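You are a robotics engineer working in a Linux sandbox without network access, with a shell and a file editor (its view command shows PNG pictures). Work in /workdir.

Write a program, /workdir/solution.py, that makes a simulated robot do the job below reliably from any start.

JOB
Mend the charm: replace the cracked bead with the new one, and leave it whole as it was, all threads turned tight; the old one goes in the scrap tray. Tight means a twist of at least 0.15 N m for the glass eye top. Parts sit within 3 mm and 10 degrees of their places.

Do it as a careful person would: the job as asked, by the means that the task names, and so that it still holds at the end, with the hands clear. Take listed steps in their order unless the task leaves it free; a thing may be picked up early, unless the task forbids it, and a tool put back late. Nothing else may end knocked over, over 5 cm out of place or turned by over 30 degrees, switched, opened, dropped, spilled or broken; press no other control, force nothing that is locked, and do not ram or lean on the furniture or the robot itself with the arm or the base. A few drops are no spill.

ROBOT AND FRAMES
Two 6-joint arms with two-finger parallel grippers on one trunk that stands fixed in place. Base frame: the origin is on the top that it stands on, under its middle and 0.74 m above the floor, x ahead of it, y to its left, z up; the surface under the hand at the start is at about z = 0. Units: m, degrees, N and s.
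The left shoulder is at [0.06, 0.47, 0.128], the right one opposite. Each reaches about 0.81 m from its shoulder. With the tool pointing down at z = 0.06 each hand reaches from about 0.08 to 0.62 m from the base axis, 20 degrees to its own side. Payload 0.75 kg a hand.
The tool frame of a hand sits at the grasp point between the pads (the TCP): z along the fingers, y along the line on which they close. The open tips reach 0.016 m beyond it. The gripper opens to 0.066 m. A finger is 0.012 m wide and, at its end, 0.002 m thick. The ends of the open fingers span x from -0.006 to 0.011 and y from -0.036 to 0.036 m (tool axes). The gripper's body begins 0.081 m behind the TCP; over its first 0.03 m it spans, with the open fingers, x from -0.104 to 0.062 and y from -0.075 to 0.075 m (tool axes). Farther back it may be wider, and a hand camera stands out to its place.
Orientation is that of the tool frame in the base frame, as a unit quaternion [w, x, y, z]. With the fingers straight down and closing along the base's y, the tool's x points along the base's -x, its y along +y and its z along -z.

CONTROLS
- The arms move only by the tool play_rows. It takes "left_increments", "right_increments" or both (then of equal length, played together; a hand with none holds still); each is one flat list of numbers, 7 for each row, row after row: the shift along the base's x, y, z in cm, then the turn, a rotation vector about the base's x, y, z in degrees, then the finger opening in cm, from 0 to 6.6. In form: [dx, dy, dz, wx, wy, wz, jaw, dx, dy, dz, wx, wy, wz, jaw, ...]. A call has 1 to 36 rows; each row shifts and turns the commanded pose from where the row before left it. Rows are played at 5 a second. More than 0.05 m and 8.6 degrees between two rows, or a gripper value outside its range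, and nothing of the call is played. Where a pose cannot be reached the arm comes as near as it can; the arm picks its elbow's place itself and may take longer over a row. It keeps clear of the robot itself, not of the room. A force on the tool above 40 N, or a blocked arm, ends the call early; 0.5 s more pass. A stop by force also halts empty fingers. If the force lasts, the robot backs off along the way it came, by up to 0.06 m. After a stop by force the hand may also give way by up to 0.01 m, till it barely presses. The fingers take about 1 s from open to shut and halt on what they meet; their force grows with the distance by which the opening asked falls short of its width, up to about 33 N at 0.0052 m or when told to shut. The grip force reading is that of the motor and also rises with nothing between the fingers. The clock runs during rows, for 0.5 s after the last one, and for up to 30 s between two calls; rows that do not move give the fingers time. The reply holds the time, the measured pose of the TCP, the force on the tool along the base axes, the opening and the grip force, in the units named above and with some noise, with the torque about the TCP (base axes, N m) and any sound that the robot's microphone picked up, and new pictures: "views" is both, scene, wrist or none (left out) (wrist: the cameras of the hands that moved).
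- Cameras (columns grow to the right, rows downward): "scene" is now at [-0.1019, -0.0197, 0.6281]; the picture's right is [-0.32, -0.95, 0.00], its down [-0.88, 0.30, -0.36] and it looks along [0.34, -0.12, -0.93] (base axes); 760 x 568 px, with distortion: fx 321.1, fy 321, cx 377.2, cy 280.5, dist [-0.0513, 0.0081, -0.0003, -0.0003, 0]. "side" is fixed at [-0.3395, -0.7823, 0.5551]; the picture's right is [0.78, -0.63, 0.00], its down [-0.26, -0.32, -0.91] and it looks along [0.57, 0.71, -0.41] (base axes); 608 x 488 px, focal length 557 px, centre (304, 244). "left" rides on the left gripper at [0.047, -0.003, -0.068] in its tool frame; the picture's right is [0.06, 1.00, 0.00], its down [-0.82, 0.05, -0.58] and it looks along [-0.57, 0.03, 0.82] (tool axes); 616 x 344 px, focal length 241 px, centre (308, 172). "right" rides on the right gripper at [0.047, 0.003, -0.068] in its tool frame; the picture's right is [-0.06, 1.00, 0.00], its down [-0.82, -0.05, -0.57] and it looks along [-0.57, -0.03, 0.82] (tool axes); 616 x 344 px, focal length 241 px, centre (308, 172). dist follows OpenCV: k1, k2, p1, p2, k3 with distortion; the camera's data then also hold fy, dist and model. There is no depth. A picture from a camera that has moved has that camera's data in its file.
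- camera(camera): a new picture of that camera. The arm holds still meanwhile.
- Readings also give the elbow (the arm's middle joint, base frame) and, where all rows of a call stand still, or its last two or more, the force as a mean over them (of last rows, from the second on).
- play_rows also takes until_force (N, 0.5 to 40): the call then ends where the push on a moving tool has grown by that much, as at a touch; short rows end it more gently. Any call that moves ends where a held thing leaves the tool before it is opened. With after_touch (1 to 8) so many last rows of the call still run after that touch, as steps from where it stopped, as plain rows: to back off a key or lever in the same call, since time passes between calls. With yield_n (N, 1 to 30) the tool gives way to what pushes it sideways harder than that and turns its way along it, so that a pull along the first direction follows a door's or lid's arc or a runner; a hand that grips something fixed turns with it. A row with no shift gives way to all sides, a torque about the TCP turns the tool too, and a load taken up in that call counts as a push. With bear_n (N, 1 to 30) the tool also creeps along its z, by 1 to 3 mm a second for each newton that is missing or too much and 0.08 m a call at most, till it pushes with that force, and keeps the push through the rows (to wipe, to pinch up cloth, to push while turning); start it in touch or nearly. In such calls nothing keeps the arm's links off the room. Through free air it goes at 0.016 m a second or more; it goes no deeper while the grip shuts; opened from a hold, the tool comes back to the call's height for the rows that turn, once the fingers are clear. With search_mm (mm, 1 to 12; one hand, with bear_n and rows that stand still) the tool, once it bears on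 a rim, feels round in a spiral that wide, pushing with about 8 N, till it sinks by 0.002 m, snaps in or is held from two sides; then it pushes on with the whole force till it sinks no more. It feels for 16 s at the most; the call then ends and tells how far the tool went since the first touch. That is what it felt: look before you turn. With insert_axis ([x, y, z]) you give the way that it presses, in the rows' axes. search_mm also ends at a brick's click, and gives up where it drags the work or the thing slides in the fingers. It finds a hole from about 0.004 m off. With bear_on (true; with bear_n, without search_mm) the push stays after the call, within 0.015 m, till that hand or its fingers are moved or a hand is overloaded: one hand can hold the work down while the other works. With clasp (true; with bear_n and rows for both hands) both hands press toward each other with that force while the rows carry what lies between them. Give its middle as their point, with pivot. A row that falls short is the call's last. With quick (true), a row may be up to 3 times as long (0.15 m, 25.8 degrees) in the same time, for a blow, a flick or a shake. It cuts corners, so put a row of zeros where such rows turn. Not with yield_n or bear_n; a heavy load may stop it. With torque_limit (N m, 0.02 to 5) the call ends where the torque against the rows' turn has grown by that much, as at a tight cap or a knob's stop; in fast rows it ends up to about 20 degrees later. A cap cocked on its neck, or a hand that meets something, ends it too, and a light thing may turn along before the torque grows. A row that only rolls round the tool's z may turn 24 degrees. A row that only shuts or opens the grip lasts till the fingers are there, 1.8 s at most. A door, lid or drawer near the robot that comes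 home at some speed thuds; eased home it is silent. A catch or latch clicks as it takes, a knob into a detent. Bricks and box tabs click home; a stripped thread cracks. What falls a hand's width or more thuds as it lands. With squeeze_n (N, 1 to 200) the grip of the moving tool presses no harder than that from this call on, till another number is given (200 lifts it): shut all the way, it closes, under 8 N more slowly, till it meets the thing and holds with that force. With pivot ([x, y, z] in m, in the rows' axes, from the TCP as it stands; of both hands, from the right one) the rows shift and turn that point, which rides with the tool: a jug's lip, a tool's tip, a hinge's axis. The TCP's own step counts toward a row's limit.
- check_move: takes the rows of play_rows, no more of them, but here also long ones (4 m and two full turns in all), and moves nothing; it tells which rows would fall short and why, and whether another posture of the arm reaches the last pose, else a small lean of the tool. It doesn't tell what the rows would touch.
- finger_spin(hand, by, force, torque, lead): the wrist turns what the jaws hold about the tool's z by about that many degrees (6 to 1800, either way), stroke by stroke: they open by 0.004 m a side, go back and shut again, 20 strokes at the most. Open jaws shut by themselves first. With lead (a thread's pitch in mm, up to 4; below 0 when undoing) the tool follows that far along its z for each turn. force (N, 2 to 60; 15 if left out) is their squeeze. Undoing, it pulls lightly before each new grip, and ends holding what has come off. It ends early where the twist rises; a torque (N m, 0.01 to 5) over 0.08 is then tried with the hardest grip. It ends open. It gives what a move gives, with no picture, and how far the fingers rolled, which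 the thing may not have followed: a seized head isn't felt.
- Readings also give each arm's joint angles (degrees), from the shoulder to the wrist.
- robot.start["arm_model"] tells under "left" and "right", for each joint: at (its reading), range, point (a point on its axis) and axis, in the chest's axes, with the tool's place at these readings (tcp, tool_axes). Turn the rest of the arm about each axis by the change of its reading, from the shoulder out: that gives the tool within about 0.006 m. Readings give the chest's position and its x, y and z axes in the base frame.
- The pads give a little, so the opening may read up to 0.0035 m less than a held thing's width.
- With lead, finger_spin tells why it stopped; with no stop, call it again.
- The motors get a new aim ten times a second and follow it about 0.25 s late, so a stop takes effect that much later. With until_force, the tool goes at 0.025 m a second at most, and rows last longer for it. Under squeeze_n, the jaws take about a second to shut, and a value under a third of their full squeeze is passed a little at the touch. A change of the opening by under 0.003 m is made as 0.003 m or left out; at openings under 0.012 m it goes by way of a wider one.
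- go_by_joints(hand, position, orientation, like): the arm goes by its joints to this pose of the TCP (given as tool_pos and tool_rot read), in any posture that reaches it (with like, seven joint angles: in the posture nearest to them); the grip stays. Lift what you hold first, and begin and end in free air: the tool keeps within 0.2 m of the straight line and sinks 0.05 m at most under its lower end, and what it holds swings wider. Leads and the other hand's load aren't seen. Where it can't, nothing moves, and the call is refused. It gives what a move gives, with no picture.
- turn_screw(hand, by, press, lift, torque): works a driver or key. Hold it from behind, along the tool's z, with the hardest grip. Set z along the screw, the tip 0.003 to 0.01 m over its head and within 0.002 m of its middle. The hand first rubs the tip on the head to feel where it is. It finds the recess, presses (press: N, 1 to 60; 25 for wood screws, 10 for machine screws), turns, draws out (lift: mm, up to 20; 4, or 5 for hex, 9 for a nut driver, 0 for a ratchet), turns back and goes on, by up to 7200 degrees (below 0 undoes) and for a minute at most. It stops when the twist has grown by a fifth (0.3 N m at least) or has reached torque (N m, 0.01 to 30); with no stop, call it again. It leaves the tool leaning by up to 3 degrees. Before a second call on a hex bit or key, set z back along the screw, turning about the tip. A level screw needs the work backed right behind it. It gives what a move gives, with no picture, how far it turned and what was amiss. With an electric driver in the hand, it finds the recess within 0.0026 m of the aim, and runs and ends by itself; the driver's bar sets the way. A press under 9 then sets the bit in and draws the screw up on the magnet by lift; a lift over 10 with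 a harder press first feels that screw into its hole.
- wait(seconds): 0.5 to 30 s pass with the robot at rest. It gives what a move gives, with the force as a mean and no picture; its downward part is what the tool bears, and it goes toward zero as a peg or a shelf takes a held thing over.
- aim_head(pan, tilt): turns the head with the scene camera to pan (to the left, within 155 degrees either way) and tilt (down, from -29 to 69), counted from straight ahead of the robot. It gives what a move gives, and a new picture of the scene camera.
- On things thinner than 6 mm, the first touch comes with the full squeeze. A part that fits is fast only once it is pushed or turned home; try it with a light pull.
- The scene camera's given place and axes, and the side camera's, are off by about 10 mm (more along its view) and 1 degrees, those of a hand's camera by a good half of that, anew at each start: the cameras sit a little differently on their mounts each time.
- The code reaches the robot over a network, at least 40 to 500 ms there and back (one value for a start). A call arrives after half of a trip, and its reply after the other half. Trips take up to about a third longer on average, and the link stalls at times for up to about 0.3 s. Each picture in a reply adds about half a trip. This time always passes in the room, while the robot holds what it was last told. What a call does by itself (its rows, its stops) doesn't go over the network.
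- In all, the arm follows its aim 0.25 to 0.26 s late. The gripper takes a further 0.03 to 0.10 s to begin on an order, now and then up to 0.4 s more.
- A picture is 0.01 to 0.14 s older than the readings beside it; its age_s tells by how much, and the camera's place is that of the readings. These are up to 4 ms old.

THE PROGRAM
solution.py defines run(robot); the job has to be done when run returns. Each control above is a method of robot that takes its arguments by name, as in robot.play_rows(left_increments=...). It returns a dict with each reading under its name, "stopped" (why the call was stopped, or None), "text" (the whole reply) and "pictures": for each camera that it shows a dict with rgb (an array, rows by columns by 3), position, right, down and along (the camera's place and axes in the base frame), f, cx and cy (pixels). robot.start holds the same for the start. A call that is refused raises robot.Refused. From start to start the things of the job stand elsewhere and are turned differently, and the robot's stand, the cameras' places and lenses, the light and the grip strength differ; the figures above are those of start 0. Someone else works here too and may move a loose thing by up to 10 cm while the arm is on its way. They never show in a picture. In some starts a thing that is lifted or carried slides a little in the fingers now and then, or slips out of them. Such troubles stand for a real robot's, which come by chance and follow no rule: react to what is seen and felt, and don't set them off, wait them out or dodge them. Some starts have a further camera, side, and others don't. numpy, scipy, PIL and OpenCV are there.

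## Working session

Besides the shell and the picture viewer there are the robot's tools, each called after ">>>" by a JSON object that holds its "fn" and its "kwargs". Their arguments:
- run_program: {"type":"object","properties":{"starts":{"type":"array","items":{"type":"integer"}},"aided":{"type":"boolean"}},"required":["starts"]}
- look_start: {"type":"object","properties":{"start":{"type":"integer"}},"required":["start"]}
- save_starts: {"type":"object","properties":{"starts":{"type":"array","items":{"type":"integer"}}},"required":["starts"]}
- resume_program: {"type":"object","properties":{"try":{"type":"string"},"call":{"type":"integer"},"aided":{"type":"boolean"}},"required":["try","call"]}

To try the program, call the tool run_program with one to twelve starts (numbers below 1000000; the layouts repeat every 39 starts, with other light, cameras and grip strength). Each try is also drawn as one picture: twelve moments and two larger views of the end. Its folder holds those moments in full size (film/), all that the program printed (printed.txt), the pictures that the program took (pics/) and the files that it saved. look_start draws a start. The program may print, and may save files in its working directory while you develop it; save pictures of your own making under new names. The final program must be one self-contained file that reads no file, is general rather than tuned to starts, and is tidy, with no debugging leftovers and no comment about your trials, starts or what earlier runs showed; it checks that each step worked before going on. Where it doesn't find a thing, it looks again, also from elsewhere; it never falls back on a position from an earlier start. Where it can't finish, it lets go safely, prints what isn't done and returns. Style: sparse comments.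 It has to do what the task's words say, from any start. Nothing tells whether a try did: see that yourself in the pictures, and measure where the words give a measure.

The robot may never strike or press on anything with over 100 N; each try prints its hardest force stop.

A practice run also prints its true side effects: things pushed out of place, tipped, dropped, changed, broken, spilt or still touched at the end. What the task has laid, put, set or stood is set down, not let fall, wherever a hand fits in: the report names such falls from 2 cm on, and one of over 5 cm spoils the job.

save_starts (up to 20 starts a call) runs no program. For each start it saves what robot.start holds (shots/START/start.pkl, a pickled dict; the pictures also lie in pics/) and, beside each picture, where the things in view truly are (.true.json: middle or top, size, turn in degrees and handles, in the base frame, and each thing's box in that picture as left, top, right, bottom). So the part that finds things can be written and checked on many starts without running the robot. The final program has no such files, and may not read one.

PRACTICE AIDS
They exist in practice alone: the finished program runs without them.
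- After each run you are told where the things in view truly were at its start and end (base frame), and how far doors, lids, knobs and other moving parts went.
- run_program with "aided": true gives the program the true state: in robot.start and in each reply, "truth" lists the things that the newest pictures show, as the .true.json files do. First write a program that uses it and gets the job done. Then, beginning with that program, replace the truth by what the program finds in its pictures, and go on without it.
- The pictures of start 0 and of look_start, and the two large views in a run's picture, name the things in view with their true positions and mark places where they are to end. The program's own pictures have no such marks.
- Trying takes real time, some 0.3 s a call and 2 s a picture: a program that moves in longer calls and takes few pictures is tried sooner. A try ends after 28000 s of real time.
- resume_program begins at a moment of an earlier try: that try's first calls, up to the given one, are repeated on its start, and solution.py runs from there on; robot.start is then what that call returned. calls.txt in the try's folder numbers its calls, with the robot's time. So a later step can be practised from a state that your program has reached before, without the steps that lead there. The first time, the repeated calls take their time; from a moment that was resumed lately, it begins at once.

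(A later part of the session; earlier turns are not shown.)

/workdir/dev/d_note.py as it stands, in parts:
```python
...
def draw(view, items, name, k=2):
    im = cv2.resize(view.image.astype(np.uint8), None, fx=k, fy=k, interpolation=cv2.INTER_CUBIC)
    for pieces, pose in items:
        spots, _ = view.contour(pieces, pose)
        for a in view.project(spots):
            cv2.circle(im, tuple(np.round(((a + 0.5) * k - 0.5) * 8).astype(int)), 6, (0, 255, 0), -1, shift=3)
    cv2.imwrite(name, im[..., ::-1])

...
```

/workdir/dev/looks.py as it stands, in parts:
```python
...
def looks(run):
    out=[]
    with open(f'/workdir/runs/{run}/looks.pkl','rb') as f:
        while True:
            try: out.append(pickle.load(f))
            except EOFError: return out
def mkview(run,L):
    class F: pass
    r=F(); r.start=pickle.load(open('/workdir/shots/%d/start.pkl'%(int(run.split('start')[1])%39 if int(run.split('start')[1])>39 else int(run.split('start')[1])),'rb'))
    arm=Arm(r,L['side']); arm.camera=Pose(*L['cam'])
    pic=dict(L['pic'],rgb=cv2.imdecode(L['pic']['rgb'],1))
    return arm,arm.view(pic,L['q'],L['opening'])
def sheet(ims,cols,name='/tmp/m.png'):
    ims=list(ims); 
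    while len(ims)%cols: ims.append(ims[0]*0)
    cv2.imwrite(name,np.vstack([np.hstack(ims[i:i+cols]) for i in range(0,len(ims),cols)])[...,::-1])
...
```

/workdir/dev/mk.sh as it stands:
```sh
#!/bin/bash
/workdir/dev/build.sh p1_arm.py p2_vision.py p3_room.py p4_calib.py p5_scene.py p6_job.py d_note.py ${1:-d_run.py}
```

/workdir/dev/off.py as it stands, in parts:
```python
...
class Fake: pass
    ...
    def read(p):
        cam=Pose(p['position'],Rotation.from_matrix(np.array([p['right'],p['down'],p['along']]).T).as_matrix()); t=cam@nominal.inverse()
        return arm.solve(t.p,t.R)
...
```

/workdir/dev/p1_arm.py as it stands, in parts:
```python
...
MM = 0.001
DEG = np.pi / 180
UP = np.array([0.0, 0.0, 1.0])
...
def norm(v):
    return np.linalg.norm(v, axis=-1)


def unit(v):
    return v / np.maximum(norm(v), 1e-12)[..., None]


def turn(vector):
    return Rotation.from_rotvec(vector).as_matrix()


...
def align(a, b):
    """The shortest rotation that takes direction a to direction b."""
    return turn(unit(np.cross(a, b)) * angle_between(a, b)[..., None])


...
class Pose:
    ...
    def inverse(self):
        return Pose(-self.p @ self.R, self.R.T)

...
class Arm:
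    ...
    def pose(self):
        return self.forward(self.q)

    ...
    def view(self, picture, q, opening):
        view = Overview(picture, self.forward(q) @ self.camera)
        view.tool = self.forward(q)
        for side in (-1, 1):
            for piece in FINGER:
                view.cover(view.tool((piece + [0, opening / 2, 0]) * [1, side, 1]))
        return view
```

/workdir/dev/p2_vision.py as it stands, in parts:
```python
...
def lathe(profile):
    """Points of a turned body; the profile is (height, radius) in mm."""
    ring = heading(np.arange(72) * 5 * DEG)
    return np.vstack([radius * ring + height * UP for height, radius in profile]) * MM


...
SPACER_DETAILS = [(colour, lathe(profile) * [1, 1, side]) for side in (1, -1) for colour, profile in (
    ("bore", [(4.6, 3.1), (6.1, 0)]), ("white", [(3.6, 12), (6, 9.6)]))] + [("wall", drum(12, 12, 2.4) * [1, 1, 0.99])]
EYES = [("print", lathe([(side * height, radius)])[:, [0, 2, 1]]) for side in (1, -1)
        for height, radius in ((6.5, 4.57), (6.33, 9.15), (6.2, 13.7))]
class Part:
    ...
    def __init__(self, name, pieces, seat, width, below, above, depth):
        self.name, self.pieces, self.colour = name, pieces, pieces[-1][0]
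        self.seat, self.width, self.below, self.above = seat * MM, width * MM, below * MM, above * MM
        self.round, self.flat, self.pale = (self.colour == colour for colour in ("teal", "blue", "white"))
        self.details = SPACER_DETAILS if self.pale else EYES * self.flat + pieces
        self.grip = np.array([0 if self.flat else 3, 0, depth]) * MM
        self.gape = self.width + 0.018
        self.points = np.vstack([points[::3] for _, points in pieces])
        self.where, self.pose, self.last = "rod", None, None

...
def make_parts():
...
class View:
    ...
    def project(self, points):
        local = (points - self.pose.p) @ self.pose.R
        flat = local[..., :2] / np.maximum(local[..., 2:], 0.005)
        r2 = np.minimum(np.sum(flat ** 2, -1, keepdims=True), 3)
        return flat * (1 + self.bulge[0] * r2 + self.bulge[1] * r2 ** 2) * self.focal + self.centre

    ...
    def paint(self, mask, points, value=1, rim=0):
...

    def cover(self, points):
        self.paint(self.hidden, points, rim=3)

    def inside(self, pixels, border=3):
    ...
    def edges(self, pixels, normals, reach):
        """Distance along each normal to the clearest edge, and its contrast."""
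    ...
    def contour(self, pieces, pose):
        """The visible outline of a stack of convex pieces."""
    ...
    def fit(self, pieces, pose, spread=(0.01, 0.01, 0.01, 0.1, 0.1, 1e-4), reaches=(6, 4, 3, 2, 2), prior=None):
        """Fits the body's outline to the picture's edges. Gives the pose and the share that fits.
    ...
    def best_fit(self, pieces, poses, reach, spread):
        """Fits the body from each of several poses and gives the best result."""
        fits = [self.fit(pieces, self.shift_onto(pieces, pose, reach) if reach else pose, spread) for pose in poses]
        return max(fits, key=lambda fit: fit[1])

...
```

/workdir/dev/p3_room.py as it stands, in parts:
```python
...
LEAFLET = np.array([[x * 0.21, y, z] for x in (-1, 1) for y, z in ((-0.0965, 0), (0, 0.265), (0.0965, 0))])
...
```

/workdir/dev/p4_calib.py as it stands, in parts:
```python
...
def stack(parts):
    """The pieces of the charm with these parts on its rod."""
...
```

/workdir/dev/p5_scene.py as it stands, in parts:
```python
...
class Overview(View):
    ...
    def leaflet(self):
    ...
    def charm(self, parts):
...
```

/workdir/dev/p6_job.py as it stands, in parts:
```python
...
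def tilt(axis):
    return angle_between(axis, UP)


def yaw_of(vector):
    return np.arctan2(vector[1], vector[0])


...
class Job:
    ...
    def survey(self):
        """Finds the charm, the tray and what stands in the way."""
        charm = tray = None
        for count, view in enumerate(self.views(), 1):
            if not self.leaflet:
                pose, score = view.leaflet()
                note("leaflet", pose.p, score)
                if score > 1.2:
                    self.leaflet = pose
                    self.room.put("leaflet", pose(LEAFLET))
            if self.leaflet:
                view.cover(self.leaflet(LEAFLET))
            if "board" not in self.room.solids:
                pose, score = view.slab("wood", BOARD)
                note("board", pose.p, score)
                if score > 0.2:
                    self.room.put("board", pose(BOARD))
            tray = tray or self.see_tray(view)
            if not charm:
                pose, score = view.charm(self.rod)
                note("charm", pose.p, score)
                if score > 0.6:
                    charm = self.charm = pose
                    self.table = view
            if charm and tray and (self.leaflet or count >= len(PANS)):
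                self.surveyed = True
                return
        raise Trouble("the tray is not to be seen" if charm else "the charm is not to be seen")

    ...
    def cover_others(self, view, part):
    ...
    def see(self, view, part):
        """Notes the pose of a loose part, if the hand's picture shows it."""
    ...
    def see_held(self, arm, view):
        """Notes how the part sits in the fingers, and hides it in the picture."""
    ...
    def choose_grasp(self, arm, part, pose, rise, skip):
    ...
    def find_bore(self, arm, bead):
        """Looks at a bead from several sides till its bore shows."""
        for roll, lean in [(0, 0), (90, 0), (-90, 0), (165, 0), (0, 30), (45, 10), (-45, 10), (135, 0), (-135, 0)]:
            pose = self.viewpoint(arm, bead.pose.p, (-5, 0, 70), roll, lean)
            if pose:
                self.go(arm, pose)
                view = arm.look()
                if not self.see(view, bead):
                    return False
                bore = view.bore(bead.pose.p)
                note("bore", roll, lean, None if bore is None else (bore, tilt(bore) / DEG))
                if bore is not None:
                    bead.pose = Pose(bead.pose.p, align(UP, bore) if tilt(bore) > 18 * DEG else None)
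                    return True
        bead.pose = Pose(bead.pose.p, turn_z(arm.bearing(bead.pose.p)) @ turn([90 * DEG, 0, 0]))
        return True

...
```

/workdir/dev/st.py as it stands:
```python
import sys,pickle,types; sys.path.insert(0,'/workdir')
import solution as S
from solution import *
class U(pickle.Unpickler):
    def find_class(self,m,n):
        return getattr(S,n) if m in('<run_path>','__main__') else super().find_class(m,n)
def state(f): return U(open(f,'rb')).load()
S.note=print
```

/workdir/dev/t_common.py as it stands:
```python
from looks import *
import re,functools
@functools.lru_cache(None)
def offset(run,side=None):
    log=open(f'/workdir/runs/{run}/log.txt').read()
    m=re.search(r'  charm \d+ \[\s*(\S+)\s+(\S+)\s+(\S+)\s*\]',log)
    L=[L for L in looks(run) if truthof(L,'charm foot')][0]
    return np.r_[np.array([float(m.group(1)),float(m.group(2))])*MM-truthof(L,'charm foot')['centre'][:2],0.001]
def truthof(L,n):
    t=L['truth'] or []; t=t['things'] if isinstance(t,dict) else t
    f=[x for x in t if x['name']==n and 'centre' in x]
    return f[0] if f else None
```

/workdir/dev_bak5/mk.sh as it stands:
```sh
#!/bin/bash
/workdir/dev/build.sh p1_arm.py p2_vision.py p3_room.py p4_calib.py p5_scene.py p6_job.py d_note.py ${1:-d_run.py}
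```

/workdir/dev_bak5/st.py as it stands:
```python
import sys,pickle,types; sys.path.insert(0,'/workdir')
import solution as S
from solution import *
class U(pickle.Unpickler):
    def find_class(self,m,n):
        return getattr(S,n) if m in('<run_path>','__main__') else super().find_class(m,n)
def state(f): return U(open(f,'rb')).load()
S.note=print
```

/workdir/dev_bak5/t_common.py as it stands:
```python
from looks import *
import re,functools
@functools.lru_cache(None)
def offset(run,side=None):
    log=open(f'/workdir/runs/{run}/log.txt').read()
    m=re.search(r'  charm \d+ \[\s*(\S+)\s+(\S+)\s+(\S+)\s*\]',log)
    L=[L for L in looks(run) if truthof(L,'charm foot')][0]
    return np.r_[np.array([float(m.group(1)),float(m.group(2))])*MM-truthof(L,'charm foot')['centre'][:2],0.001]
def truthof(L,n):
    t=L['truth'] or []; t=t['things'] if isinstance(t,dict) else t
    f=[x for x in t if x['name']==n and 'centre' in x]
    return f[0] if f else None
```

```bash
cd /workdir; python3 dev/looks.py 2 023_start73:231-243; cd dev; python3 - <<'E'
from t_common import *
from st import state
np.set_printoptions(precision=1,suppress=True)
job=state('/workdir/runs/023_start73/state_230.pkl')
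print(job.leaflet.p/MM, yaw_of(job.leaflet.R[:,0])/DEG)
for L in looks('023_start73'):
    if 231<=L['n']<=243:
        arm,v=mkview('023_start73',L)
        job.cover_others(v,job.new)
        px=v.project(np.array([0.356,-0.265,0.016]))
        print(L['n'],v.tool.p/MM,L['q']/DEG,px,v.hidden.mean(), v.hidden[int(px[1]),int(px[0])], v.pose.p/MM)
E
```

```text
4
[435. -45.  -0.] -98.17494309695824
235 [ 312.9 -301.2  122.9] [ 33.7 -18.6 132.3   0.1  46.1   0.5] [314.6 109.7] 0.5271302099063727 0 [ 244.7 -344.3  177.1]
238 [ 336.6 -300.5   71.7] [ 20.2  -9.7 138.8  36.7  32.2 -67.2] [309.6 125.2] 0.5255445862277257 1 [ 290.  -376.2  111. ]
240 [ 331.7 -301.6   71.1] [ 15.6 -11.4 146.1  65.2  29.4  -7.7] [303.2 116.8] 0.6147311990335246 0 [ 256.8 -314.9  131.6]
242 [ 333.1 -313.1   62.3] [  7.   -7.2 151.1  89.4  37.8 140.7] [309.5 119.7] 0.6413139912413168 1 [ 352.1 -394.9  111.4]
```

View /tmp/m.png

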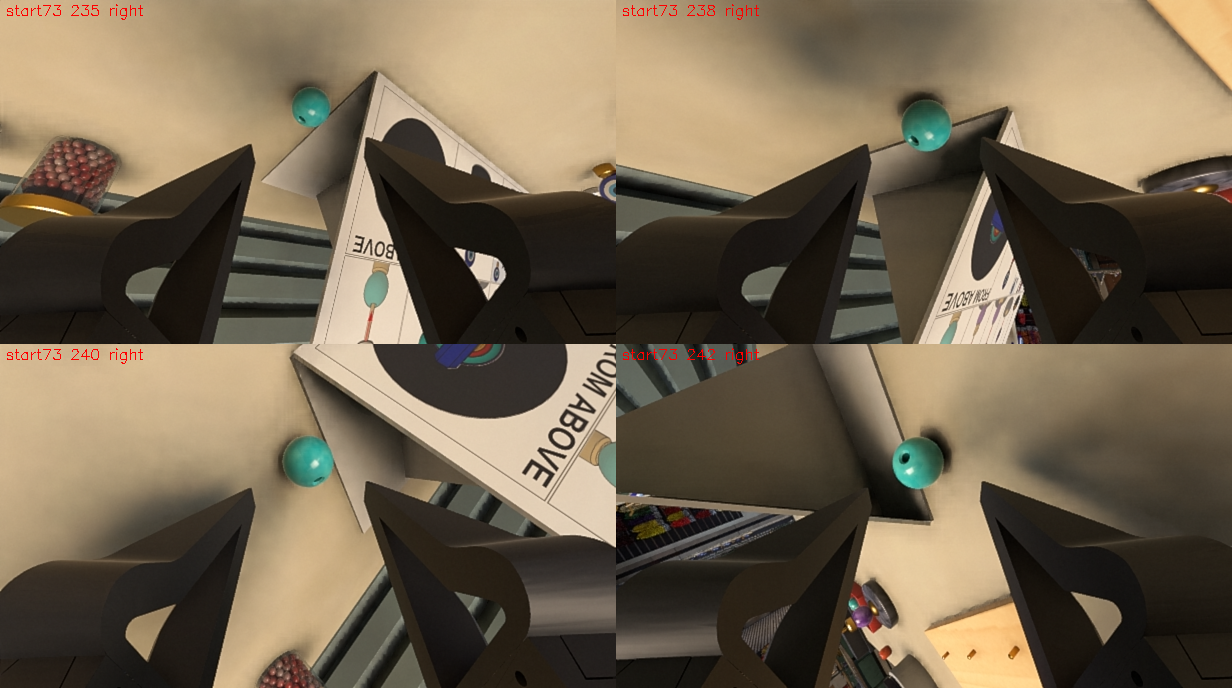

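```bash
cd /workdir; python3 - <<'E'
def sub(f,a,b):
    s=open(f).read(); assert s.count(a)==1,(f,a,s.count(a)); open(f,'w').write(s.replace(a,b))
V='dev/p2_vision.py'; J='dev/p6_job.py'
sub(V,'''    def cover(self, points):
        self.paint(self.hidden, points, rim=3)
''','''    def hides(self, points, place):
        """Whether a convex body stands between the camera and a place."""
        planes = ConvexHull(points[::len(points) // 200 * 2 + 1]).equations
        sight = np.linspace(self.pose.p, place + 0.03 * unit(self.pose.p - place), 60)
        return np.any((sight @ planes[:, :3].T + planes[:, 3]).max(1) < 0)

    def cover(self, points, spare=None):
        """Leaves a body out of the picture, except where a spared one is in front of it."""
        mask = np.zeros_like(self.hidden)
        self.paint(mask, points, rim=3)
        if spare is not None and mask.any() and not self.hides(points, spare.mean(0)):
            self.paint(mask, spare, 0)
        self.hidden |= mask
''')
sub(J,'''        if self.leaflet:
            view.cover(self.leaflet(LEAFLET))
        for _, points in stack(self.rod)[1:]:
            view.cover(self.charm(points))
        for other in self.parts:
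            if other is not part and other.where in ("table", "tray") and other.pose:
                for _, points in other.pieces:
                    view.cover(other.pose(points * (1.5 if other.colour == part.colour else 1)))
''','''        spare = part.pose(part.points * 1.7) if part.pose else None
        if self.leaflet:
            view.cover(self.leaflet(LEAFLET), spare)
        for _, points in stack(self.rod)[1:]:
            view.cover(self.charm(points), spare)
        for other in self.parts:
            if other is not part and other.where in ("table", "tray") and other.pose:
                for _, points in other.pieces:
                    view.cover(other.pose(points * (1.5 if other.colour == part.colour else 1)), spare)
''')
sub(J,'''        for roll, lean in [(0, 0), (90, 0), (-90, 0), (165, 0), (0, 30), (45, 10), (-45, 10), (135, 0), (-135, 0)]:
''','''        missed = 0
        for roll, lean in [(0, 0), (90, 0), (-90, 0), (165, 0), (0, 30), (45, 10), (-45, 10), (135, 0), (-135, 0)]:
''')
sub(J,'''                if not self.see(view, bead):
                    return False
                bore = view.bore(bead.pose.p)
''','''                missed = 0 if self.see(view, bead) else missed + 1
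                if missed > 1:
                    return False
                bore = None if missed else view.bore(bead.pose.p)
''')
E
dev/mk.sh; cd dev; python3 - <<'E'
from t_common import *
from st import state
import time
np.set_printoptions(precision=1,suppress=True)
job=state('/workdir/runs/023_start73/state_230.pkl')
import types; job.robot=types.SimpleNamespace(last={})
for L in looks('023_start73'):
    if 231<=L['n']<=243:
        arm,v=mkview('023_start73',L); t=time.time()
        ok=job.see(v,job.new); b=v.bore(job.new.pose.p)
        print(L['n'],ok,None if b is None else (b.round(2),tilt(b)/DEG), round(time.time()-t,2))
b=v.bore(job.new.pose.p); job.new.pose=Pose(job.new.pose.p,align(UP,b))
R=job.choose_grasp(job.arms[1],job.new,job.new.pose,0.05,(job.new.name,))
E
cd ..; grep -n -A75 "slipped" runs/023_start45/log.txt | grep -v "arrive\|  charm" | cut -c1-200 | head -60
```

```text
  see new bead 3 1.2941828995216182 [ 356.7 -268.7   14.5] [-0.  0.  1.] 0.0 None
235 True None 0.08
  see new bead 3 1.2075261076291404 [ 353.9 -268.2   19. ] [ 0. -0.  1.] 0.0 None
238 True (array([ 0.5, -0.4,  0.8]), np.float64(35.609326445944816)) 0.07
  see new bead 3 1.1960946001388408 [ 355.5 -264.6   20. ] [-0. -0.  1.] 0.0 None
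240 True None 0.07
  see new bead 3 1.1795812178741802 [ 358.1 -267.1   22.9] [ 0. -0.  1.] 0.0 None
242 True (array([ 0.4, -0.4,  0.8]), np.float64(34.44939440058314)) 0.08
grasp new bead right 3.534320964491924 37.99999999999999
183:TROUBLE the carnelian bead has slipped out of the fingers at call 346 
184-== call 349 clock 504.80 [('crac', 'tray'), ('carn', 'table'), ('glas', 'table')]
185-   spot carnelian bead [ 200.2 -149.3   14. ] -2.63
186-   spot carnelian bead [239.  262.2  14. ] -0.06
187-   spot carnelian bead [195.5 264.9  14. ] -0.01
188-   spot carnelian bead [175.6 157.9  14. ] 0.26
189-find carnelian bead [array([ 200.2, -149.3,   14. ]), array([175.6, 157.9,  14. ]), array([239. , 262.2,  14. ]), array([195.5, 264.9,  14. ])]
190-== call 351 clock 508.90 [('crac', 'tray'), ('carn', 'table'), ('glas', 'table')]
191-   spot carnelian bead [ 189.9 -161.4   13. ] -2.37
192-   spot carnelian bead [211.4 146.   13. ] 0.11
193-   spot carnelian bead [ 189.8 -161.6   14. ] -2.40
194-   spot carnelian bead [211.2 144.3  14. ] 0.13
195-  see carnelian bead 11 1.09 [ 189.8 -160.6   11.8] [ 1.  -0.1  0. ] 89.82 ([0.194, -0.165, 0.012], 82.0, 90)
196-grasp carnelian bead right 4.11 49.00
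197-   spot carnelian bead [ 185.6 -157.3   13. ] -2.09
198-   spot carnelian bead [ 183.3 -157.1   14. ] -2.07
199-  see carnelian bead 12 1.20 [ 187.3 -157.1   14.8] [ 1.  -0.2  0. ] 89.30 ([0.194, -0.165, 0.012], 82.0, 90)
200-  see carnelian bead 3 1.11 [ 186.4 -156.    14. ] [ 1.  -0.1  0.1] 85.46 ([0.194, -0.165, 0.012], 82.0, 90)
201-grip carnelian bead 22.50 [0.2 0.2 0.3]
202-  held carnelian bead [ 2.4 -0.1 12.5] [41.   0.4] 0.92 22.50
203-== call 363 clock 529.00 [('crac', 'tray'), ('carn', 'hand'), ('glas', 'table')]
204-park carnelian bead right [ 250.  -243.6   20. ] 45.73 0.05
205-  held carnelian bead [ 1.9 -0.2 14.4] [41.   0.4] 0.97 22.50
206-set down carnelian bead False 0.39 [ 0.2 -0.8  5.3]
207-   spot carnelian bead [ 241.6 -242.4   13. ] -1.65
208-  see carnelian bead 4 1.12 [ 238.7 -241.2   12.5] [ 0. -0.  1.] 0.21 ([0.242, -0.243, 0.013], 87.0, 180)
209-== call 377 clock 547.60 [('crac', 'tray'), ('carn', 'table'), ('glas', 'table')]
210-  see carnelian bead 3 1.37 [ 239.7 -238.6   11.7] [-0. -0.  1.] 0.22 ([0.242, -0.243, 0.013], 87.0, 180)
211-grasp carnelian bead right 0.02 0.00
212-  see carnelian bead 3 1.33 [ 240.  -237.9   12.1] [-0. -0.  1.] 0.09 ([0.242, -0.243, 0.013], 87.0, 180)
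213-  see carnelian bead 3 1.38 [ 238.8 -238.5   15.2] [0. 0. 1.] 0.14 ([0.242, -0.243, 0.013], 87.0, 180)
214-grip carnelian bead 22.60 [-1.  -0.2 -0.3]
215-  held carnelian bead [-0.2 -0.1 12.2] [ 0.4 -0.3] 0.85 22.60
216-== call 389 clock 564.50 [('crac', 'tray'), ('carn', 'hand'), ('glas', 'table')]
217-  held carnelian bead [1.5 0.2 8.7] [6.9 4. ] 0.92 22.60
220-  held carnelian bead [3.4 0.  4.9] [15.4  1.6] 0.89 22.60
222-  miss [-0.2  0.6 -6. ] TRUE rel [  1.    2.  164.5] tilt 173.0 yaw 106 | foot z 0.5 tilt 0.0 yaw -100
224-  held carnelian bead [ 3.4 -0.2  4.7] [15.4  1.6] 0.86 22.40
226-  miss [-0.9 -0.8  1.1] TRUE rel [  2.    2.  158.5] tilt 165.0 yaw 108 | foot z 0.5 tilt 0.0 yaw -100
228-  held carnelian bead [ 3.5 -0.2  4.7] [15.4  1.6] 0.91 22.40
230-  miss [-0.7 -0.4  0.3] TRUE rel [  1.    1.  158.5] tilt 165.0 yaw 107 | foot z 0.5 tilt 0.0 yaw -100
232-  held carnelian bead [ 3.5 -0.1  4.6] [15.4  1.6] 0.89 22.40
234-  miss [-0.4 -0.8  0.8] TRUE rel [  1.    2.  158.5] tilt 165.0 yaw 108 | foot z 0.5 tilt 0.0 yaw -100
235-lowered [ 0.6  0.6 -2.3] [2.6 7.5 7.7]
237-  held carnelian bead [ 3.3 -0.1  4.9] [15.4  1.6] 0.89 22.40
239-  miss [-0.3  0.3 -1.4] TRUE rel [  0.   -1.  160.5] tilt 165.0 yaw 108 | foot z 0.5 tilt 0.0 yaw -100
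240-lowered [-0.1 -1.5  7. ] [ 1.2  4.9 11.8]
242-  held carnelian bead [ 3.1 -0.   5.1] [15.4  1.6] 0.89 22.40
244-  miss [ 0.  -1.2 -0. ] TRUE rel [  1.    4.  159.5] tilt 166.0 yaw 108 | foot z 0.5 tilt 0.0 yaw -100
246-  held carnelian bead [ 2.9 -0.1  5.5] [15.4  1.6] 0.92 22.20
248-  miss [-0.1  0.3  0.3] TRUE rel [  1.    2.  158.5] tilt 165.0 yaw 111 | foot z 0.5 tilt 0.0 yaw -100
249-lowered [ 0.7  2.1 -2.4] [1.6 3.8 4.9]
251-  held carnelian bead [ 2.9 -0.   5.6] [15.4  1.6] 0.97 22.20
253-  miss [-1.7 -1.7  0.5] TRUE rel [  0.    4.  158.5] tilt 164.0 yaw 111 | foot z 0.5 tilt 0.0 yaw -100
255-  held carnelian bead [ 2.9 -0.1  5.5] [15.4  1.6] 0.97 22.20
257-  miss [-1.2 -0.3 -0.2] TRUE rel [  0.    3.  159.5] tilt 165.0 yaw 111 | foot z 0.5 tilt 0.0 yaw -100
```

```bash
cd /workdir/dev; cat > t_held.py <<'E'
from t_common import *
from st import state
import types
np.set_printoptions(precision=1,suppress=True)
run='023_start45'
job=state(f'/workdir/runs/{run}/state_389.pkl'); job.robot=types.SimpleNamespace(last={})
a=job.arms[1]; hold0=a.hold; ims=[]
for L in looks(run):
    if 389<=L['n']<=398:
        arm,v=mkview(run,L); hid=v.hidden.copy()
        p0,s0=v.best_fit(a.held.details,[v.tool@hold0],0,(0.003,)*3+(1e-4,)*3)
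        print(L['n'],'from true hold',(v.tool.inverse()@p0).p/MM,round(s0,2))
        job.see_held(a,v); v.hidden=hid
        draw(v,[(a.held.details,v.tool@a.hold)],'/tmp/d.png',3); ims.append(cv2.imread('/tmp/d.png')[220:620,724:1124,::-1])
sheet(ims[:4],4)
E
python3 t_held.py
```

```text
389 from true hold [-0.2 -0.1 12.3] 0.85
  held carnelian bead [-0.2 -0.1 12.3] [ 0.4 -0.3] 0.8461538461538461 22.599999999999998
392 from true hold [ 0.  -0.  11.9] 0.74
  held carnelian bead [1.1 0.2 9.5] [4.8 4.1] 0.8918918918918919 22.599999999999998
394 from true hold [ 0.1 -0.1 11.8] 0.79
  held carnelian bead [3.7 0.1 4.4] [16.6  0.3] 0.8918918918918919 22.599999999999998
396 from true hold [-0.1 -0.2 11.9] 0.77
  held carnelian bead [ 3.6 -0.1  4.3] [16.6  0.3] 0.8571428571428571 22.599999999999998
398 from true hold [-0.1 -0.1 11.9] 0.77
  held carnelian bead [ 3.6 -0.1  4.3] [16.6  0.3] 0.9142857142857143 22.599999999999998
```

View /tmp/m.png

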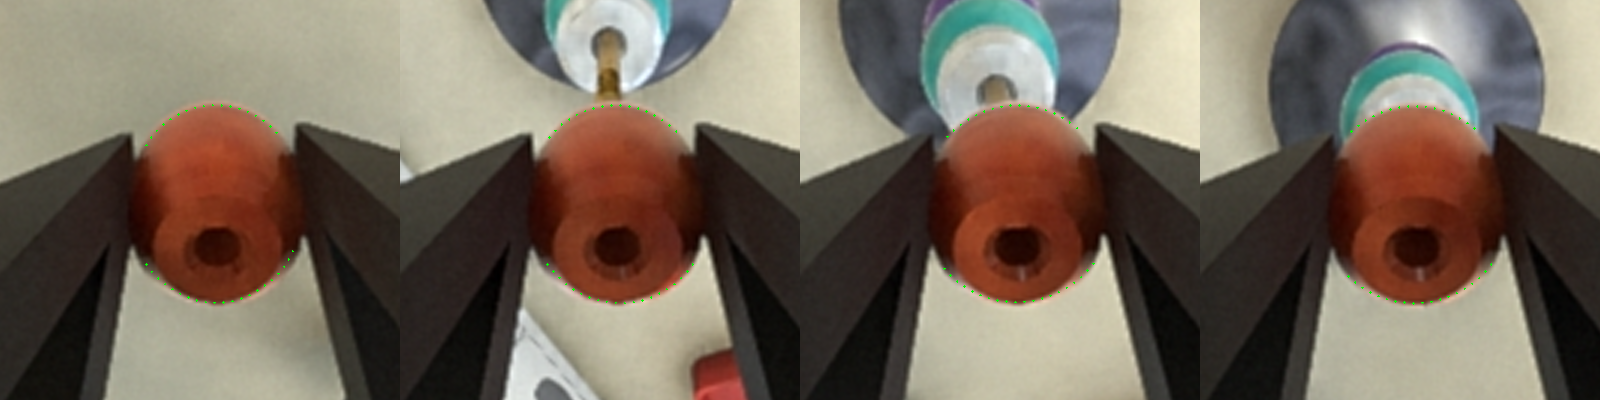

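```bash
cd /workdir/dev; cat > t_carn.py <<'E'
from t_common import *
import glob
S.note=lambda *a:None
np.set_printoptions(precision=2,suppress=True,linewidth=200)
data=[]
for run in [r.split('/')[-1] for r in sorted(glob.glob('/workdir/runs/02[23]_start*')) if not r.endswith('start4')]:
    k=0
    for L in looks(run):
        t=truthof(L,'carnelian bead')
        if L['held']=='carnelian bead' and t and t['tilt'] in (0,180):
            k+=1
            if k in (1,3): 
                arm,v=mkview(run,L); data.append((run,L['n'],v))
print(len(data))
def model(end,power,bev,rb,zb):
    zs=np.linspace(-1,1,9)*(13-bev)
    prof=[(z,12-(12-end)*abs(z/(13-bev))**power) for z in zs]+([(-13,end-bev),(13,end-bev)] if bev else [])
    return [("print",lathe([(s*zb,rb)])) for s in (1,-1) if rb]+[("orange",lathe(prof))]
def score(m):
    sh,zs=[],[]
    for run,n,v in data:
        p,s=v.fit(m,Pose(v.tool([0.001,0,0.012])),(0.003,)*3+(1e-4,)*3)
        spots,nor=v.contour(m,p); mis,con=v.edges(v.project(spots),nor,2)
        sh.append((s,np.mean(np.minimum(np.abs(mis),1)))); zs.append((v.tool.inverse()@p).p/MM)
    return np.mean(sh,0),np.min(sh,0)[0].round(2),np.mean(zs,0),np.std(zs,0)
if __name__=='__main__':
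  print('old',score(model(8.5,2.6,0,0,0)))
  for end,power,bev in [(8,2.6,0),(7.5,2.6,0),(7.3,2,0),(7.3,3,0),(7.8,2,0),(8.4,2,0),(9,2,1.5),(9.5,2,2),(8.6,2,1.2)]:
    print(end,power,bev,score(model(end,power,bev,0,0)))
E
time python3 t_carn.py
```

```text
39
old (array([0.81, 0.33]), np.float64(0.48), array([ 2.12, -0.02, 12.28]), array([1.16, 0.12, 1.26]))
8 2.6 0 (array([0.82, 0.33]), np.float64(0.62), array([ 2.71, -0.01, 11.09]), array([1.03, 0.13, 0.97]))
7.5 2.6 0 (array([0.79, 0.38]), np.float64(0.52), array([ 3.27, -0.02,  9.83]), array([1.02, 0.18, 1.06]))
7.3 2 0 (array([0.79, 0.36]), np.float64(0.51), array([ 4.08, -0.03,  8.54]), array([1.3 , 0.28, 1.97]))
7.3 3 0 (array([0.77, 0.4 ]), np.float64(0.55), array([ 2.92, -0.01, 10.32]), array([1.  , 0.17, 1.2 ]))
7.8 2 0 (array([0.81, 0.31]), np.float64(0.48), array([ 3.46, -0.02,  9.75]), array([1.14, 0.23, 1.53]))
8.4 2 0 (array([0.83, 0.32]), np.float64(0.44), array([ 2.74, -0.  , 11.37]), array([1.19, 0.11, 1.32]))
9 2 1.5 (array([0.79, 0.38]), np.float64(0.3), array([ 3.32, -0.04, 10.13]), array([0.98, 0.22, 1.02]))
9.5 2 2 (array([0.76, 0.41]), np.float64(0.28), array([ 3.07, -0.02, 10.5 ]), array([1.05, 0.18, 1.31]))
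8.6 2 1.2 (array([0.8 , 0.36]), np.float64(0.46), array([ 3.42, -0.02,  9.76]), array([1.13, 0.23, 1.6 ]))
real	0m4.624s
user	0m3.498s
sys	0m0.703s
```

```bash
cd /workdir/dev; cat > /tmp/t.py <<'E'
import sys; sys.path.insert(0,'/workdir/dev')
from t_carn import *
for end,power in [(8.5,2.6),(8.4,2.0),(8.2,2.3)]:
  for rb,zb in [(3.1,11.7),(3.1,11),(3.1,12.4),(2.8,11.7),(3.4,11.7)]:
    print(end,power,rb,zb,score(model(end,power,0,rb,zb)))
m=model(8.4,2.2,0,3.1,11.7); ims=[]
for run,n,v in data[::5]:
    p,s=v.fit(m,Pose(v.tool([0.001,0,0.012])),(0.003,)*3+(1e-4,)*3)
    draw(v,[(m,p)],'/tmp/d.png',4); c=(v.project(p.p)*4).astype(int); ims.append(cv2.imread('/tmp/d.png')[c[1]-170:c[1]+170,c[0]-170:c[0]+170,::-1])
sheet(ims,4)
E
python3 /tmp/t.py
```

```text
39
8.5 2.6 3.1 11.7 (array([0.67, 0.51]), np.float64(0.12), array([ 2.17, -0.04, 11.87]), array([1.17, 0.23, 1.67]))
8.5 2.6 3.1 11 (array([0.62, 0.53]), np.float64(0.53), array([ 2.27, -0.  , 11.82]), array([1.22, 0.1 , 1.18]))
8.5 2.6 3.1 12.4 (array([0.8 , 0.38]), np.float64(0.16), array([ 2.06, -0.1 , 11.84]), array([1.37, 0.35, 2.12]))
8.5 2.6 2.8 11.7 (array([0.67, 0.49]), np.float64(0.19), array([ 2.26, -0.06, 11.63]), array([1.29, 0.22, 1.82]))
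8.5 2.6 3.4 11.7 (array([0.67, 0.48]), np.float64(0.13), array([ 2.11, -0.03, 12.09]), array([1.18, 0.2 , 1.55]))
8.4 2.0 3.1 11.7 (array([0.64, 0.51]), np.float64(0.23), array([ 2.59, -0.02, 11.23]), array([1.24, 0.22, 1.27]))
8.4 2.0 3.1 11 (array([0.6 , 0.53]), np.float64(0.16), array([ 2.91,  0.01, 11.02]), array([1.09, 0.24, 1.2 ]))
8.4 2.0 3.1 12.4 (array([0.77, 0.4 ]), np.float64(0.21), array([ 2.57, -0.04, 11.31]), array([1.22, 0.19, 0.89]))
8.4 2.0 2.8 11.7 (array([0.68, 0.48]), np.float64(0.17), array([ 2.67, -0.02, 11.13]), array([1.18, 0.16, 1.28]))
8.4 2.0 3.4 11.7 (array([0.66, 0.48]), np.float64(0.21), array([ 2.56, -0.02, 11.33]), array([1.23, 0.19, 1.2 ]))
8.2 2.3 3.1 11.7 (array([0.72, 0.46]), np.float64(0.24), array([ 2.65, -0.01, 11.02]), array([1.19, 0.15, 1.02]))
8.2 2.3 3.1 11 (array([0.6 , 0.52]), np.float64(0.23), array([ 2.79,  0.03, 10.96]), array([1.01, 0.26, 1.17]))
8.2 2.3 3.1 12.4 (array([0.8 , 0.39]), np.float64(0.21), array([ 2.49, -0.05, 11.18]), array([1.27, 0.26, 0.97]))
8.2 2.3 2.8 11.7 (array([0.71, 0.45]), np.float64(0.19), array([ 2.58, -0.01, 11.05]), array([1.17, 0.13, 1.16]))
8.2 2.3 3.4 11.7 (array([0.66, 0.45]), np.float64(0.21), array([ 2.58, -0.02, 11.2 ]), array([1.14, 0.15, 0.93]))
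```

View /tmp/m.png

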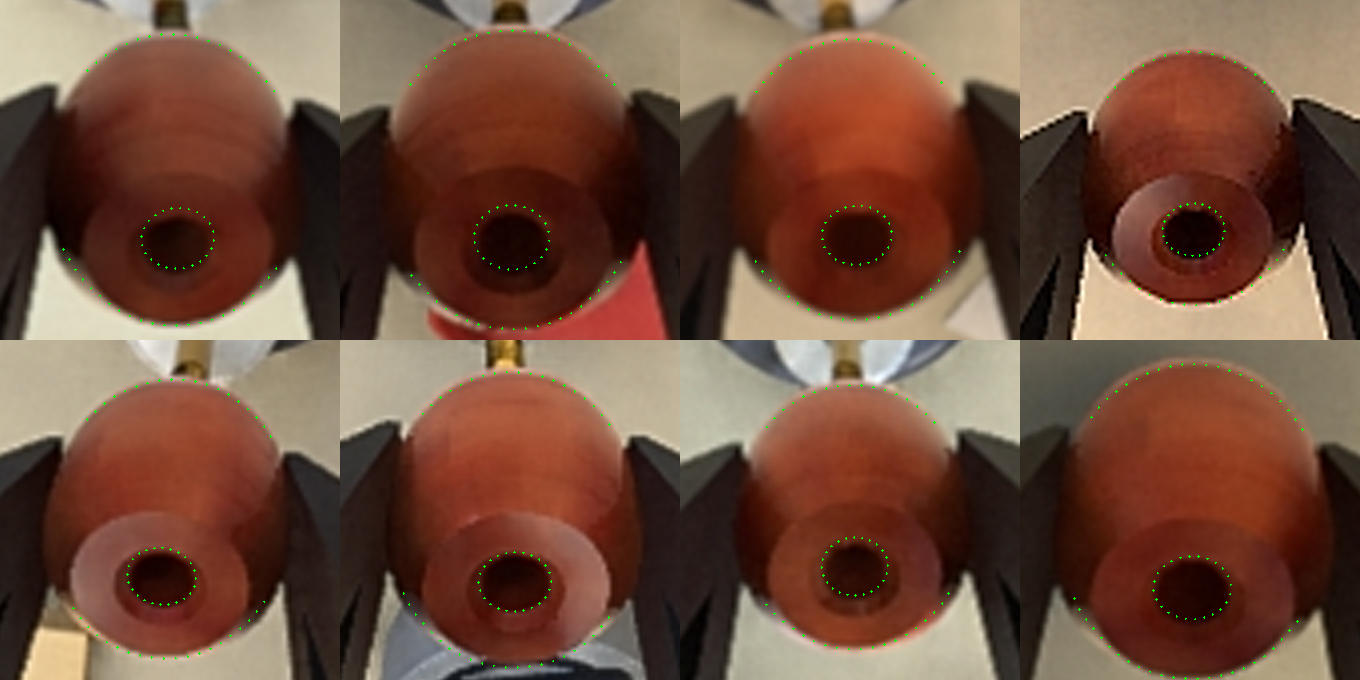

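```bash
cd /workdir/dev; cat > /tmp/t.py <<'E'
import sys; sys.path.insert(0,'/workdir/dev')
from t_carn import *
import t_carn
def score(m):
    sh,zs,tl=[],[],[]
    for run,n,v in data:
        p,s=v.best_fit(m,[Pose(v.tool([0.002,0,0.012])),Pose(v.tool([0.002,0,0.009])),Pose(v.tool([0.00,0,0.012]))],0,(0.003,)*3+(1e-4,)*3)
        sh.append(s); zs.append((v.tool.inverse()@p).p/MM)
        q,s2=v.best_fit(m,[Pose(p.p,turn(v.tool.R[:,1]*a*DEG)) for a in (0,15,-15)],30,(0.005,)*3+(0.2,)*3)
        tl.append((tilt(q.axis)/DEG,s2-s))
    tl=np.array(tl)
    return 'share %.2f min %.2f'%(np.mean(sh),np.min(sh)),np.mean(zs,0),np.std(zs,0),'free tilt mean %.1f max %.1f  gain max %.2f'%(tl[:,0].mean(),tl[:,0].max(),tl[:,1].max())
print('old',*score(model(8.5,2.6,0,0,0)))
for end,power in [(8.5,2.6),(8.2,2.3),(8.2,2.8)]:
  for rb,zb in [(3.0,12.4),(3.0,12.8),(3.2,13.0),(2.8,12.6),(4.2,13)]:
    print(end,power,rb,zb,*score(model(end,power,0,rb,zb)))
E
time python3 /tmp/t.py
```

```text
39
old share 0.83 min 0.57 [ 2.1  -0.01 12.42] [1.1  0.11 0.95] free tilt mean 3.9 max 8.7  gain max 0.38
8.5 2.6 3.0 12.4 share 0.88 min 0.68 [ 2.06  0.   12.47] [1.07 0.06 1.02] free tilt mean 0.9 max 1.9  gain max 0.19
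8.5 2.6 3.0 12.8 share 0.87 min 0.44 [ 2.08  0.   12.53] [1.11 0.05 1.02] free tilt mean 0.9 max 2.3  gain max 0.44
8.5 2.6 3.2 13.0 share 0.73 min 0.44 [ 2.04  0.   12.61] [1.11 0.11 0.97] free tilt mean 1.2 max 4.1  gain max 0.40
8.5 2.6 2.8 12.6 share 0.85 min 0.61 [ 2.13 -0.   12.44] [1.04 0.06 1.05] free tilt mean 1.2 max 3.0  gain max 0.10
8.5 2.6 4.2 13 share 0.63 min 0.50 [ 2.24  0.01 11.98] [1.09 0.08 1.17] free tilt mean 4.6 max 13.2  gain max 0.29
8.2 2.3 3.0 12.4 share 0.87 min 0.71 [ 2.74  0.01 11.33] [1.02 0.09 1.03] free tilt mean 0.8 max 2.2  gain max 0.07
8.2 2.3 3.0 12.8 share 0.87 min 0.72 [ 2.71  0.   11.51] [1.02 0.09 1.01] free tilt mean 1.4 max 5.1  gain max 0.10
8.2 2.3 3.2 13.0 share 0.68 min 0.59 [ 2.73 -0.01 11.4 ] [1.03 0.17 1.03] free tilt mean 2.1 max 15.2  gain max 0.17
8.2 2.3 2.8 12.6 share 0.85 min 0.66 [ 2.81  0.   11.24] [1.02 0.1  1.03] free tilt mean 1.5 max 3.3  gain max 0.14
8.2 2.3 4.2 13 share 0.68 min 0.51 [ 2.81 -0.   11.09] [1.03 0.11 1.1 ] free tilt mean 4.0 max 13.9  gain max 0.27
8.2 2.8 3.0 12.4 share 0.87 min 0.72 [ 2.24  0.01 12.02] [1.03 0.06 1.04] free tilt mean 0.8 max 2.1  gain max 0.12
8.2 2.8 3.0 12.8 share 0.86 min 0.71 [ 2.18  0.01 12.27] [1.03 0.06 1.03] free tilt mean 1.7 max 5.1  gain max 0.10
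8.2 2.8 3.2 13.0 share 0.69 min 0.57 [ 2.23  0.   12.12] [1.04 0.12 1.09] free tilt mean 1.7 max 4.2  gain max 0.17
8.2 2.8 2.8 12.6 share 0.82 min 0.62 [ 2.3  -0.   11.93] [1.03 0.07 1.04] free tilt mean 1.9 max 3.5  gain max 0.14
8.2 2.8 4.2 13 share 0.70 min 0.52 [ 2.35 -0.   11.61] [1.03 0.07 1.13] free tilt mean 4.3 max 13.4  gain max 0.22
real	0m35.538s
user	0m34.065s
sys	0m0.800s
```

```bash
cd /workdir; cat > dev/t_reg.py <<'E'
from t_common import *
from st import state
import glob,types,re
S.note=lambda *a:None
np.set_printoptions(precision=1,suppress=True,linewidth=200)
name=sys.argv[1]; out=[]
for run in [r.split('/')[-1] for r in sorted(glob.glob('/workdir/runs/02[23]_start*')) if not r.endswith('start4')]:
    ns=sorted(int(re.findall(r'state_(\d+)',f)[0]) for f in glob.glob(f'/workdir/runs/{run}/state_*.pkl')); off=offset(run); Ls=looks(run)
    for a,b in zip(ns,ns[1:]):
        job=state(f'/workdir/runs/{run}/state_{a}.pkl'); job.robot=types.SimpleNamespace(last={})
        for p,n in zip(job.parts,make_parts()): p.details=n.details
        part=[p for p in job.parts if p.name==name][0]
        if part.where!='table' or not part.pose: continue
        for L in Ls:
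            t=truthof(L,name)
            if a<L['n']<=b and not L['held'] and t and t['centre'][2]<0.04:
                arm,v=mkview(run,L)
                if norm((v.tool.p-t['centre'])[:2])>0.07 or norm((part.pose.p-t['centre'])[:2])>0.03: continue
                ok=job.see(v,part); tl=tilt(part.pose.axis)/DEG
                out.append((ok,abs(min(tl,180-tl)-min(t['tilt'],180-t['tilt']))))
                if not ok or (out[-1][1]>8 and not part.round): print(run,L['n'],ok,round(tl),t['tilt'])
print(name,len(out),'seen',sum(o[0] for o in out))
E
cd dev; python3 t_reg.py "carnelian bead"; cd ..; python3 - <<'E'
def sub(f,a,b):
    s=open(f).read(); assert s.count(a)==1,(f,a,s.count(a)); open(f,'w').write(s.replace(a,b))
V='dev/p2_vision.py'
sub(V,'''EYES = [("print"''','''BORES = [("print", lathe([(side * 12.4, 3.0)])) for side in (1, -1)]
EYES = [("print"''')
sub(V,'''        self.details = SPACER_DETAILS if self.pale else EYES * self.flat + pieces
''','''        self.details = {"white": SPACER_DETAILS, "orange": BORES + pieces, "blue": EYES + pieces}.get(self.colour, pieces)
''')
E
dev/mk.sh; cd dev; echo new; for n in "carnelian bead" "white spacer" "glass eye top" "new bead" "cracked bead"; do python3 t_reg.py "$n"; done; python3 t_held.py
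```

```text
carnelian bead 98 seen 98
new
carnelian bead 98 seen 98
023_start74 326 True 11 0
white spacer 65 seen 65
022_start21 291 False 0 0
023_start72 291 False 1 0
023_start72 296 False 0 0
023_start74 328 False 0 0
glass eye top 80 seen 76
new bead 172 seen 172
cracked bead 4 seen 4
389 from true hold [-0.2 -0.1 12.3] 0.85
  held carnelian bead [-0.2 -0.1 12.3] [ 0.4 -0.3] 0.8461538461538461 22.599999999999998
392 from true hold [ 0.  -0.  11.9] 0.74
  held carnelian bead [1.1 0.2 9.5] [4.8 4.1] 0.8918918918918919 22.599999999999998
394 from true hold [ 0.1 -0.1 11.8] 0.79
  held carnelian bead [3.7 0.1 4.4] [16.6  0.3] 0.8918918918918919 22.599999999999998
396 from true hold [-0.1 -0.2 11.9] 0.77
  held carnelian bead [ 3.6 -0.1  4.3] [16.6  0.3] 0.8571428571428571 22.599999999999998
398 from true hold [-0.1 -0.1 11.9] 0.77
  held carnelian bead [ 3.6 -0.1  4.3] [16.6  0.3] 0.9142857142857143 22.599999999999998
```

```bash
cd /workdir/dev; sed -i 's/^a=job.arms\[1\]; hold0=a.hold; ims=\[\]/a=job.arms[1]; hold0=a.hold; ims=[]; a.held.details=make_parts()[3].details/' t_held.py; python3 t_held.py; cd ..; grep -A3 -E "== call (28[0-9]|29[0-9]) " runs/023_start72/log.txt | cut -c1-150 | head -8; grep -A3 -E "== call (32[0-9]) " runs/023_start74/log.txt | cut -c1-150 | head -8
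for r in runs/023_start*; do echo -n "$r: "; grep -E "lowered" $r/log.txt | sed -E 's/lowered \[ *[-0-9.]+ +[-0-9.]+ +([-0-9.]+) *\] \[.* ([-0-9.]+) *\]/\1(\2)/' | tr '\n' ' '; grep -E "turned True" $r/log.txt | sed -E 's/.*turned (False|True) //; s/TRUE rel \[[^]]*\]//; s/tilt 0.0//g' | tr '\n' '|' | cut -c1-200; done
```

```text
389 from true hold [-0.2  0.  12.1] 0.9
  held carnelian bead [-0.2  0.  12.1] [ 0.4 -0.3] 0.9047619047619048 22.599999999999998
392 from true hold [-0.1  0.  11.9] 0.84
  held carnelian bead [-0.1  0.  11.9] [ 0.4 -0.3] 0.8387096774193549 22.599999999999998
394 from true hold [-0.   0.1 11.8] 0.78
  held carnelian bead [ 0.   0.1 11.8] [ 0.4 -0.3] 0.7619047619047619 22.599999999999998
396 from true hold [-0.1 -0.1 11.8] 0.81
  held carnelian bead [-0.1 -0.1 11.8] [ 0.4 -0.3] 0.8095238095238095 22.599999999999998
398 from true hold [-0.1 -0.1 11.9] 0.79
  held carnelian bead [-0.1 -0.1 11.8] [ 0.4 -0.3] 0.8095238095238095 22.599999999999998
== call 286 clock 453.00 [('crac', 'tray'), ('whit', 'table'), ('carn', 'table'), ('glas', 'table')]
  see white spacer 3 1.41 [150.8 119.5   8.1] [-0.  0.  1.] 0.07 ([0.147, 0.125, 0.006], -24.0, 0)
grasp white spacer left 0.21 0.00
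  see white spacer 3 1.39 [150.7 118.4   8. ] [ 0. -0.  1.] 0.35 ([0.147, 0.125, 0.006], -24.0, 0)
runs/023_start39: -11.2(1.2) -9.9(1.5) -11.5(0.9) -5.1(4.8) 95.75 [ 0.4 -3.  30. ] [ 0.6 -0.9  3.1] [ -4.  -8. -12.]   yaw -87 | foot z 0.5  yaw -85|
runs/023_start40: -11.4(0.8) -11.6(2.9) -12.7(1.5) -5.2(4.8) -54.75 [-0.4  1.5 26.3] [-0.5 -1.7  0.2] [ 21. -10. -12.]   yaw 47 | foot z 0.5  yaw -136|
runs/023_start42: -9.9(0.7) -2.8(8.1) -12.(1.4) -12.6(1.4) -3.9(1.1) -75.88 [ 2.4  5.6 25. ] [-1.1 -1.2  0. ] [ 5. -5. -9.]   yaw -126 | foot z 0.5  yaw -124|
runs/023_start43: -11.9(1.) -12.5(3.5) -12.5(1.) -5.5(12.4) -77.16 [ 1.6  6.  37.1] [-0.4  0.1 -0.6] [-8.  3. -2.]   yaw -113 | foot z 0.5  yaw -116|
runs/023_start44: -11.1(0.9) -1.2(9.8) -12.6(2.8) -13.(0.5) -4.9(2.1) 81.17 [ 1.6  3.3 29.5] [-0.7 -2.8  0. ] [28. -6. -2.]   yaw -92 | foot z 0.5  yaw -88|
runs/023_start45: -11.6(2.2) -11.2(2.2) -2.3(7.7) 7.(11.8) -2.4(4.9) 6.9(13.6) 7.4(10.6) -11.3(1.6) -5.9(5.6) 79.79 [-1.  -0.6 30.5] [0.9 1.5 0.1] [ 28.   0. -11.]   yaw -100 | foot z 0.5  yaw -102|
runs/023_start47: -10.9(1.1) -13.3(2.5) -12.6(1.8) -5.7(11.) 68.95 [-4.  -3.8 30.7] [-0.1  1.1  0.4] [ -5.  -5. -10.]   yaw -102 | foot z 0.5  yaw -103|
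runs/023_start56: -12.(1.7) -13.1(2.7) -12.6(2.) -5.4(6.3) -74.74 [-0.9 -3.8 26.1] [1.  1.7 1.4] [ 42.  -4. -12.]   yaw -101 | foot z 0.5  yaw -92|
runs/023_start72: -13.4(2.4) -12.(3.8) -11.1(1.6) -3.7(1.1) -71.71 [-0.3 -1.1 24.2] [-0.4  2.7 -3. ] [-25.  -3. -10.]   yaw -98 | foot z 0.5  yaw -94|
runs/023_start73: runs/023_start74: -12.7(1.4) -11.8(3.) -11.(2.1) -5.5(8.5) 68.65 [-0.9 -6.1 21.9] [-0.7  0.7  4.6] [-22. -16. -16.]   yaw 101 | foot z 0.5  yaw 98|
runs/023_start75: -13.6(1.1) -11.7(1.9) -12.2(1.5) -5.3(5.6) -75.42 [ 0.2 -2.9 21.7] [-0.2  0.2  4.4] [ 13. -10. -26.]   yaw -115 | foot z 0.5  yaw -115|
```

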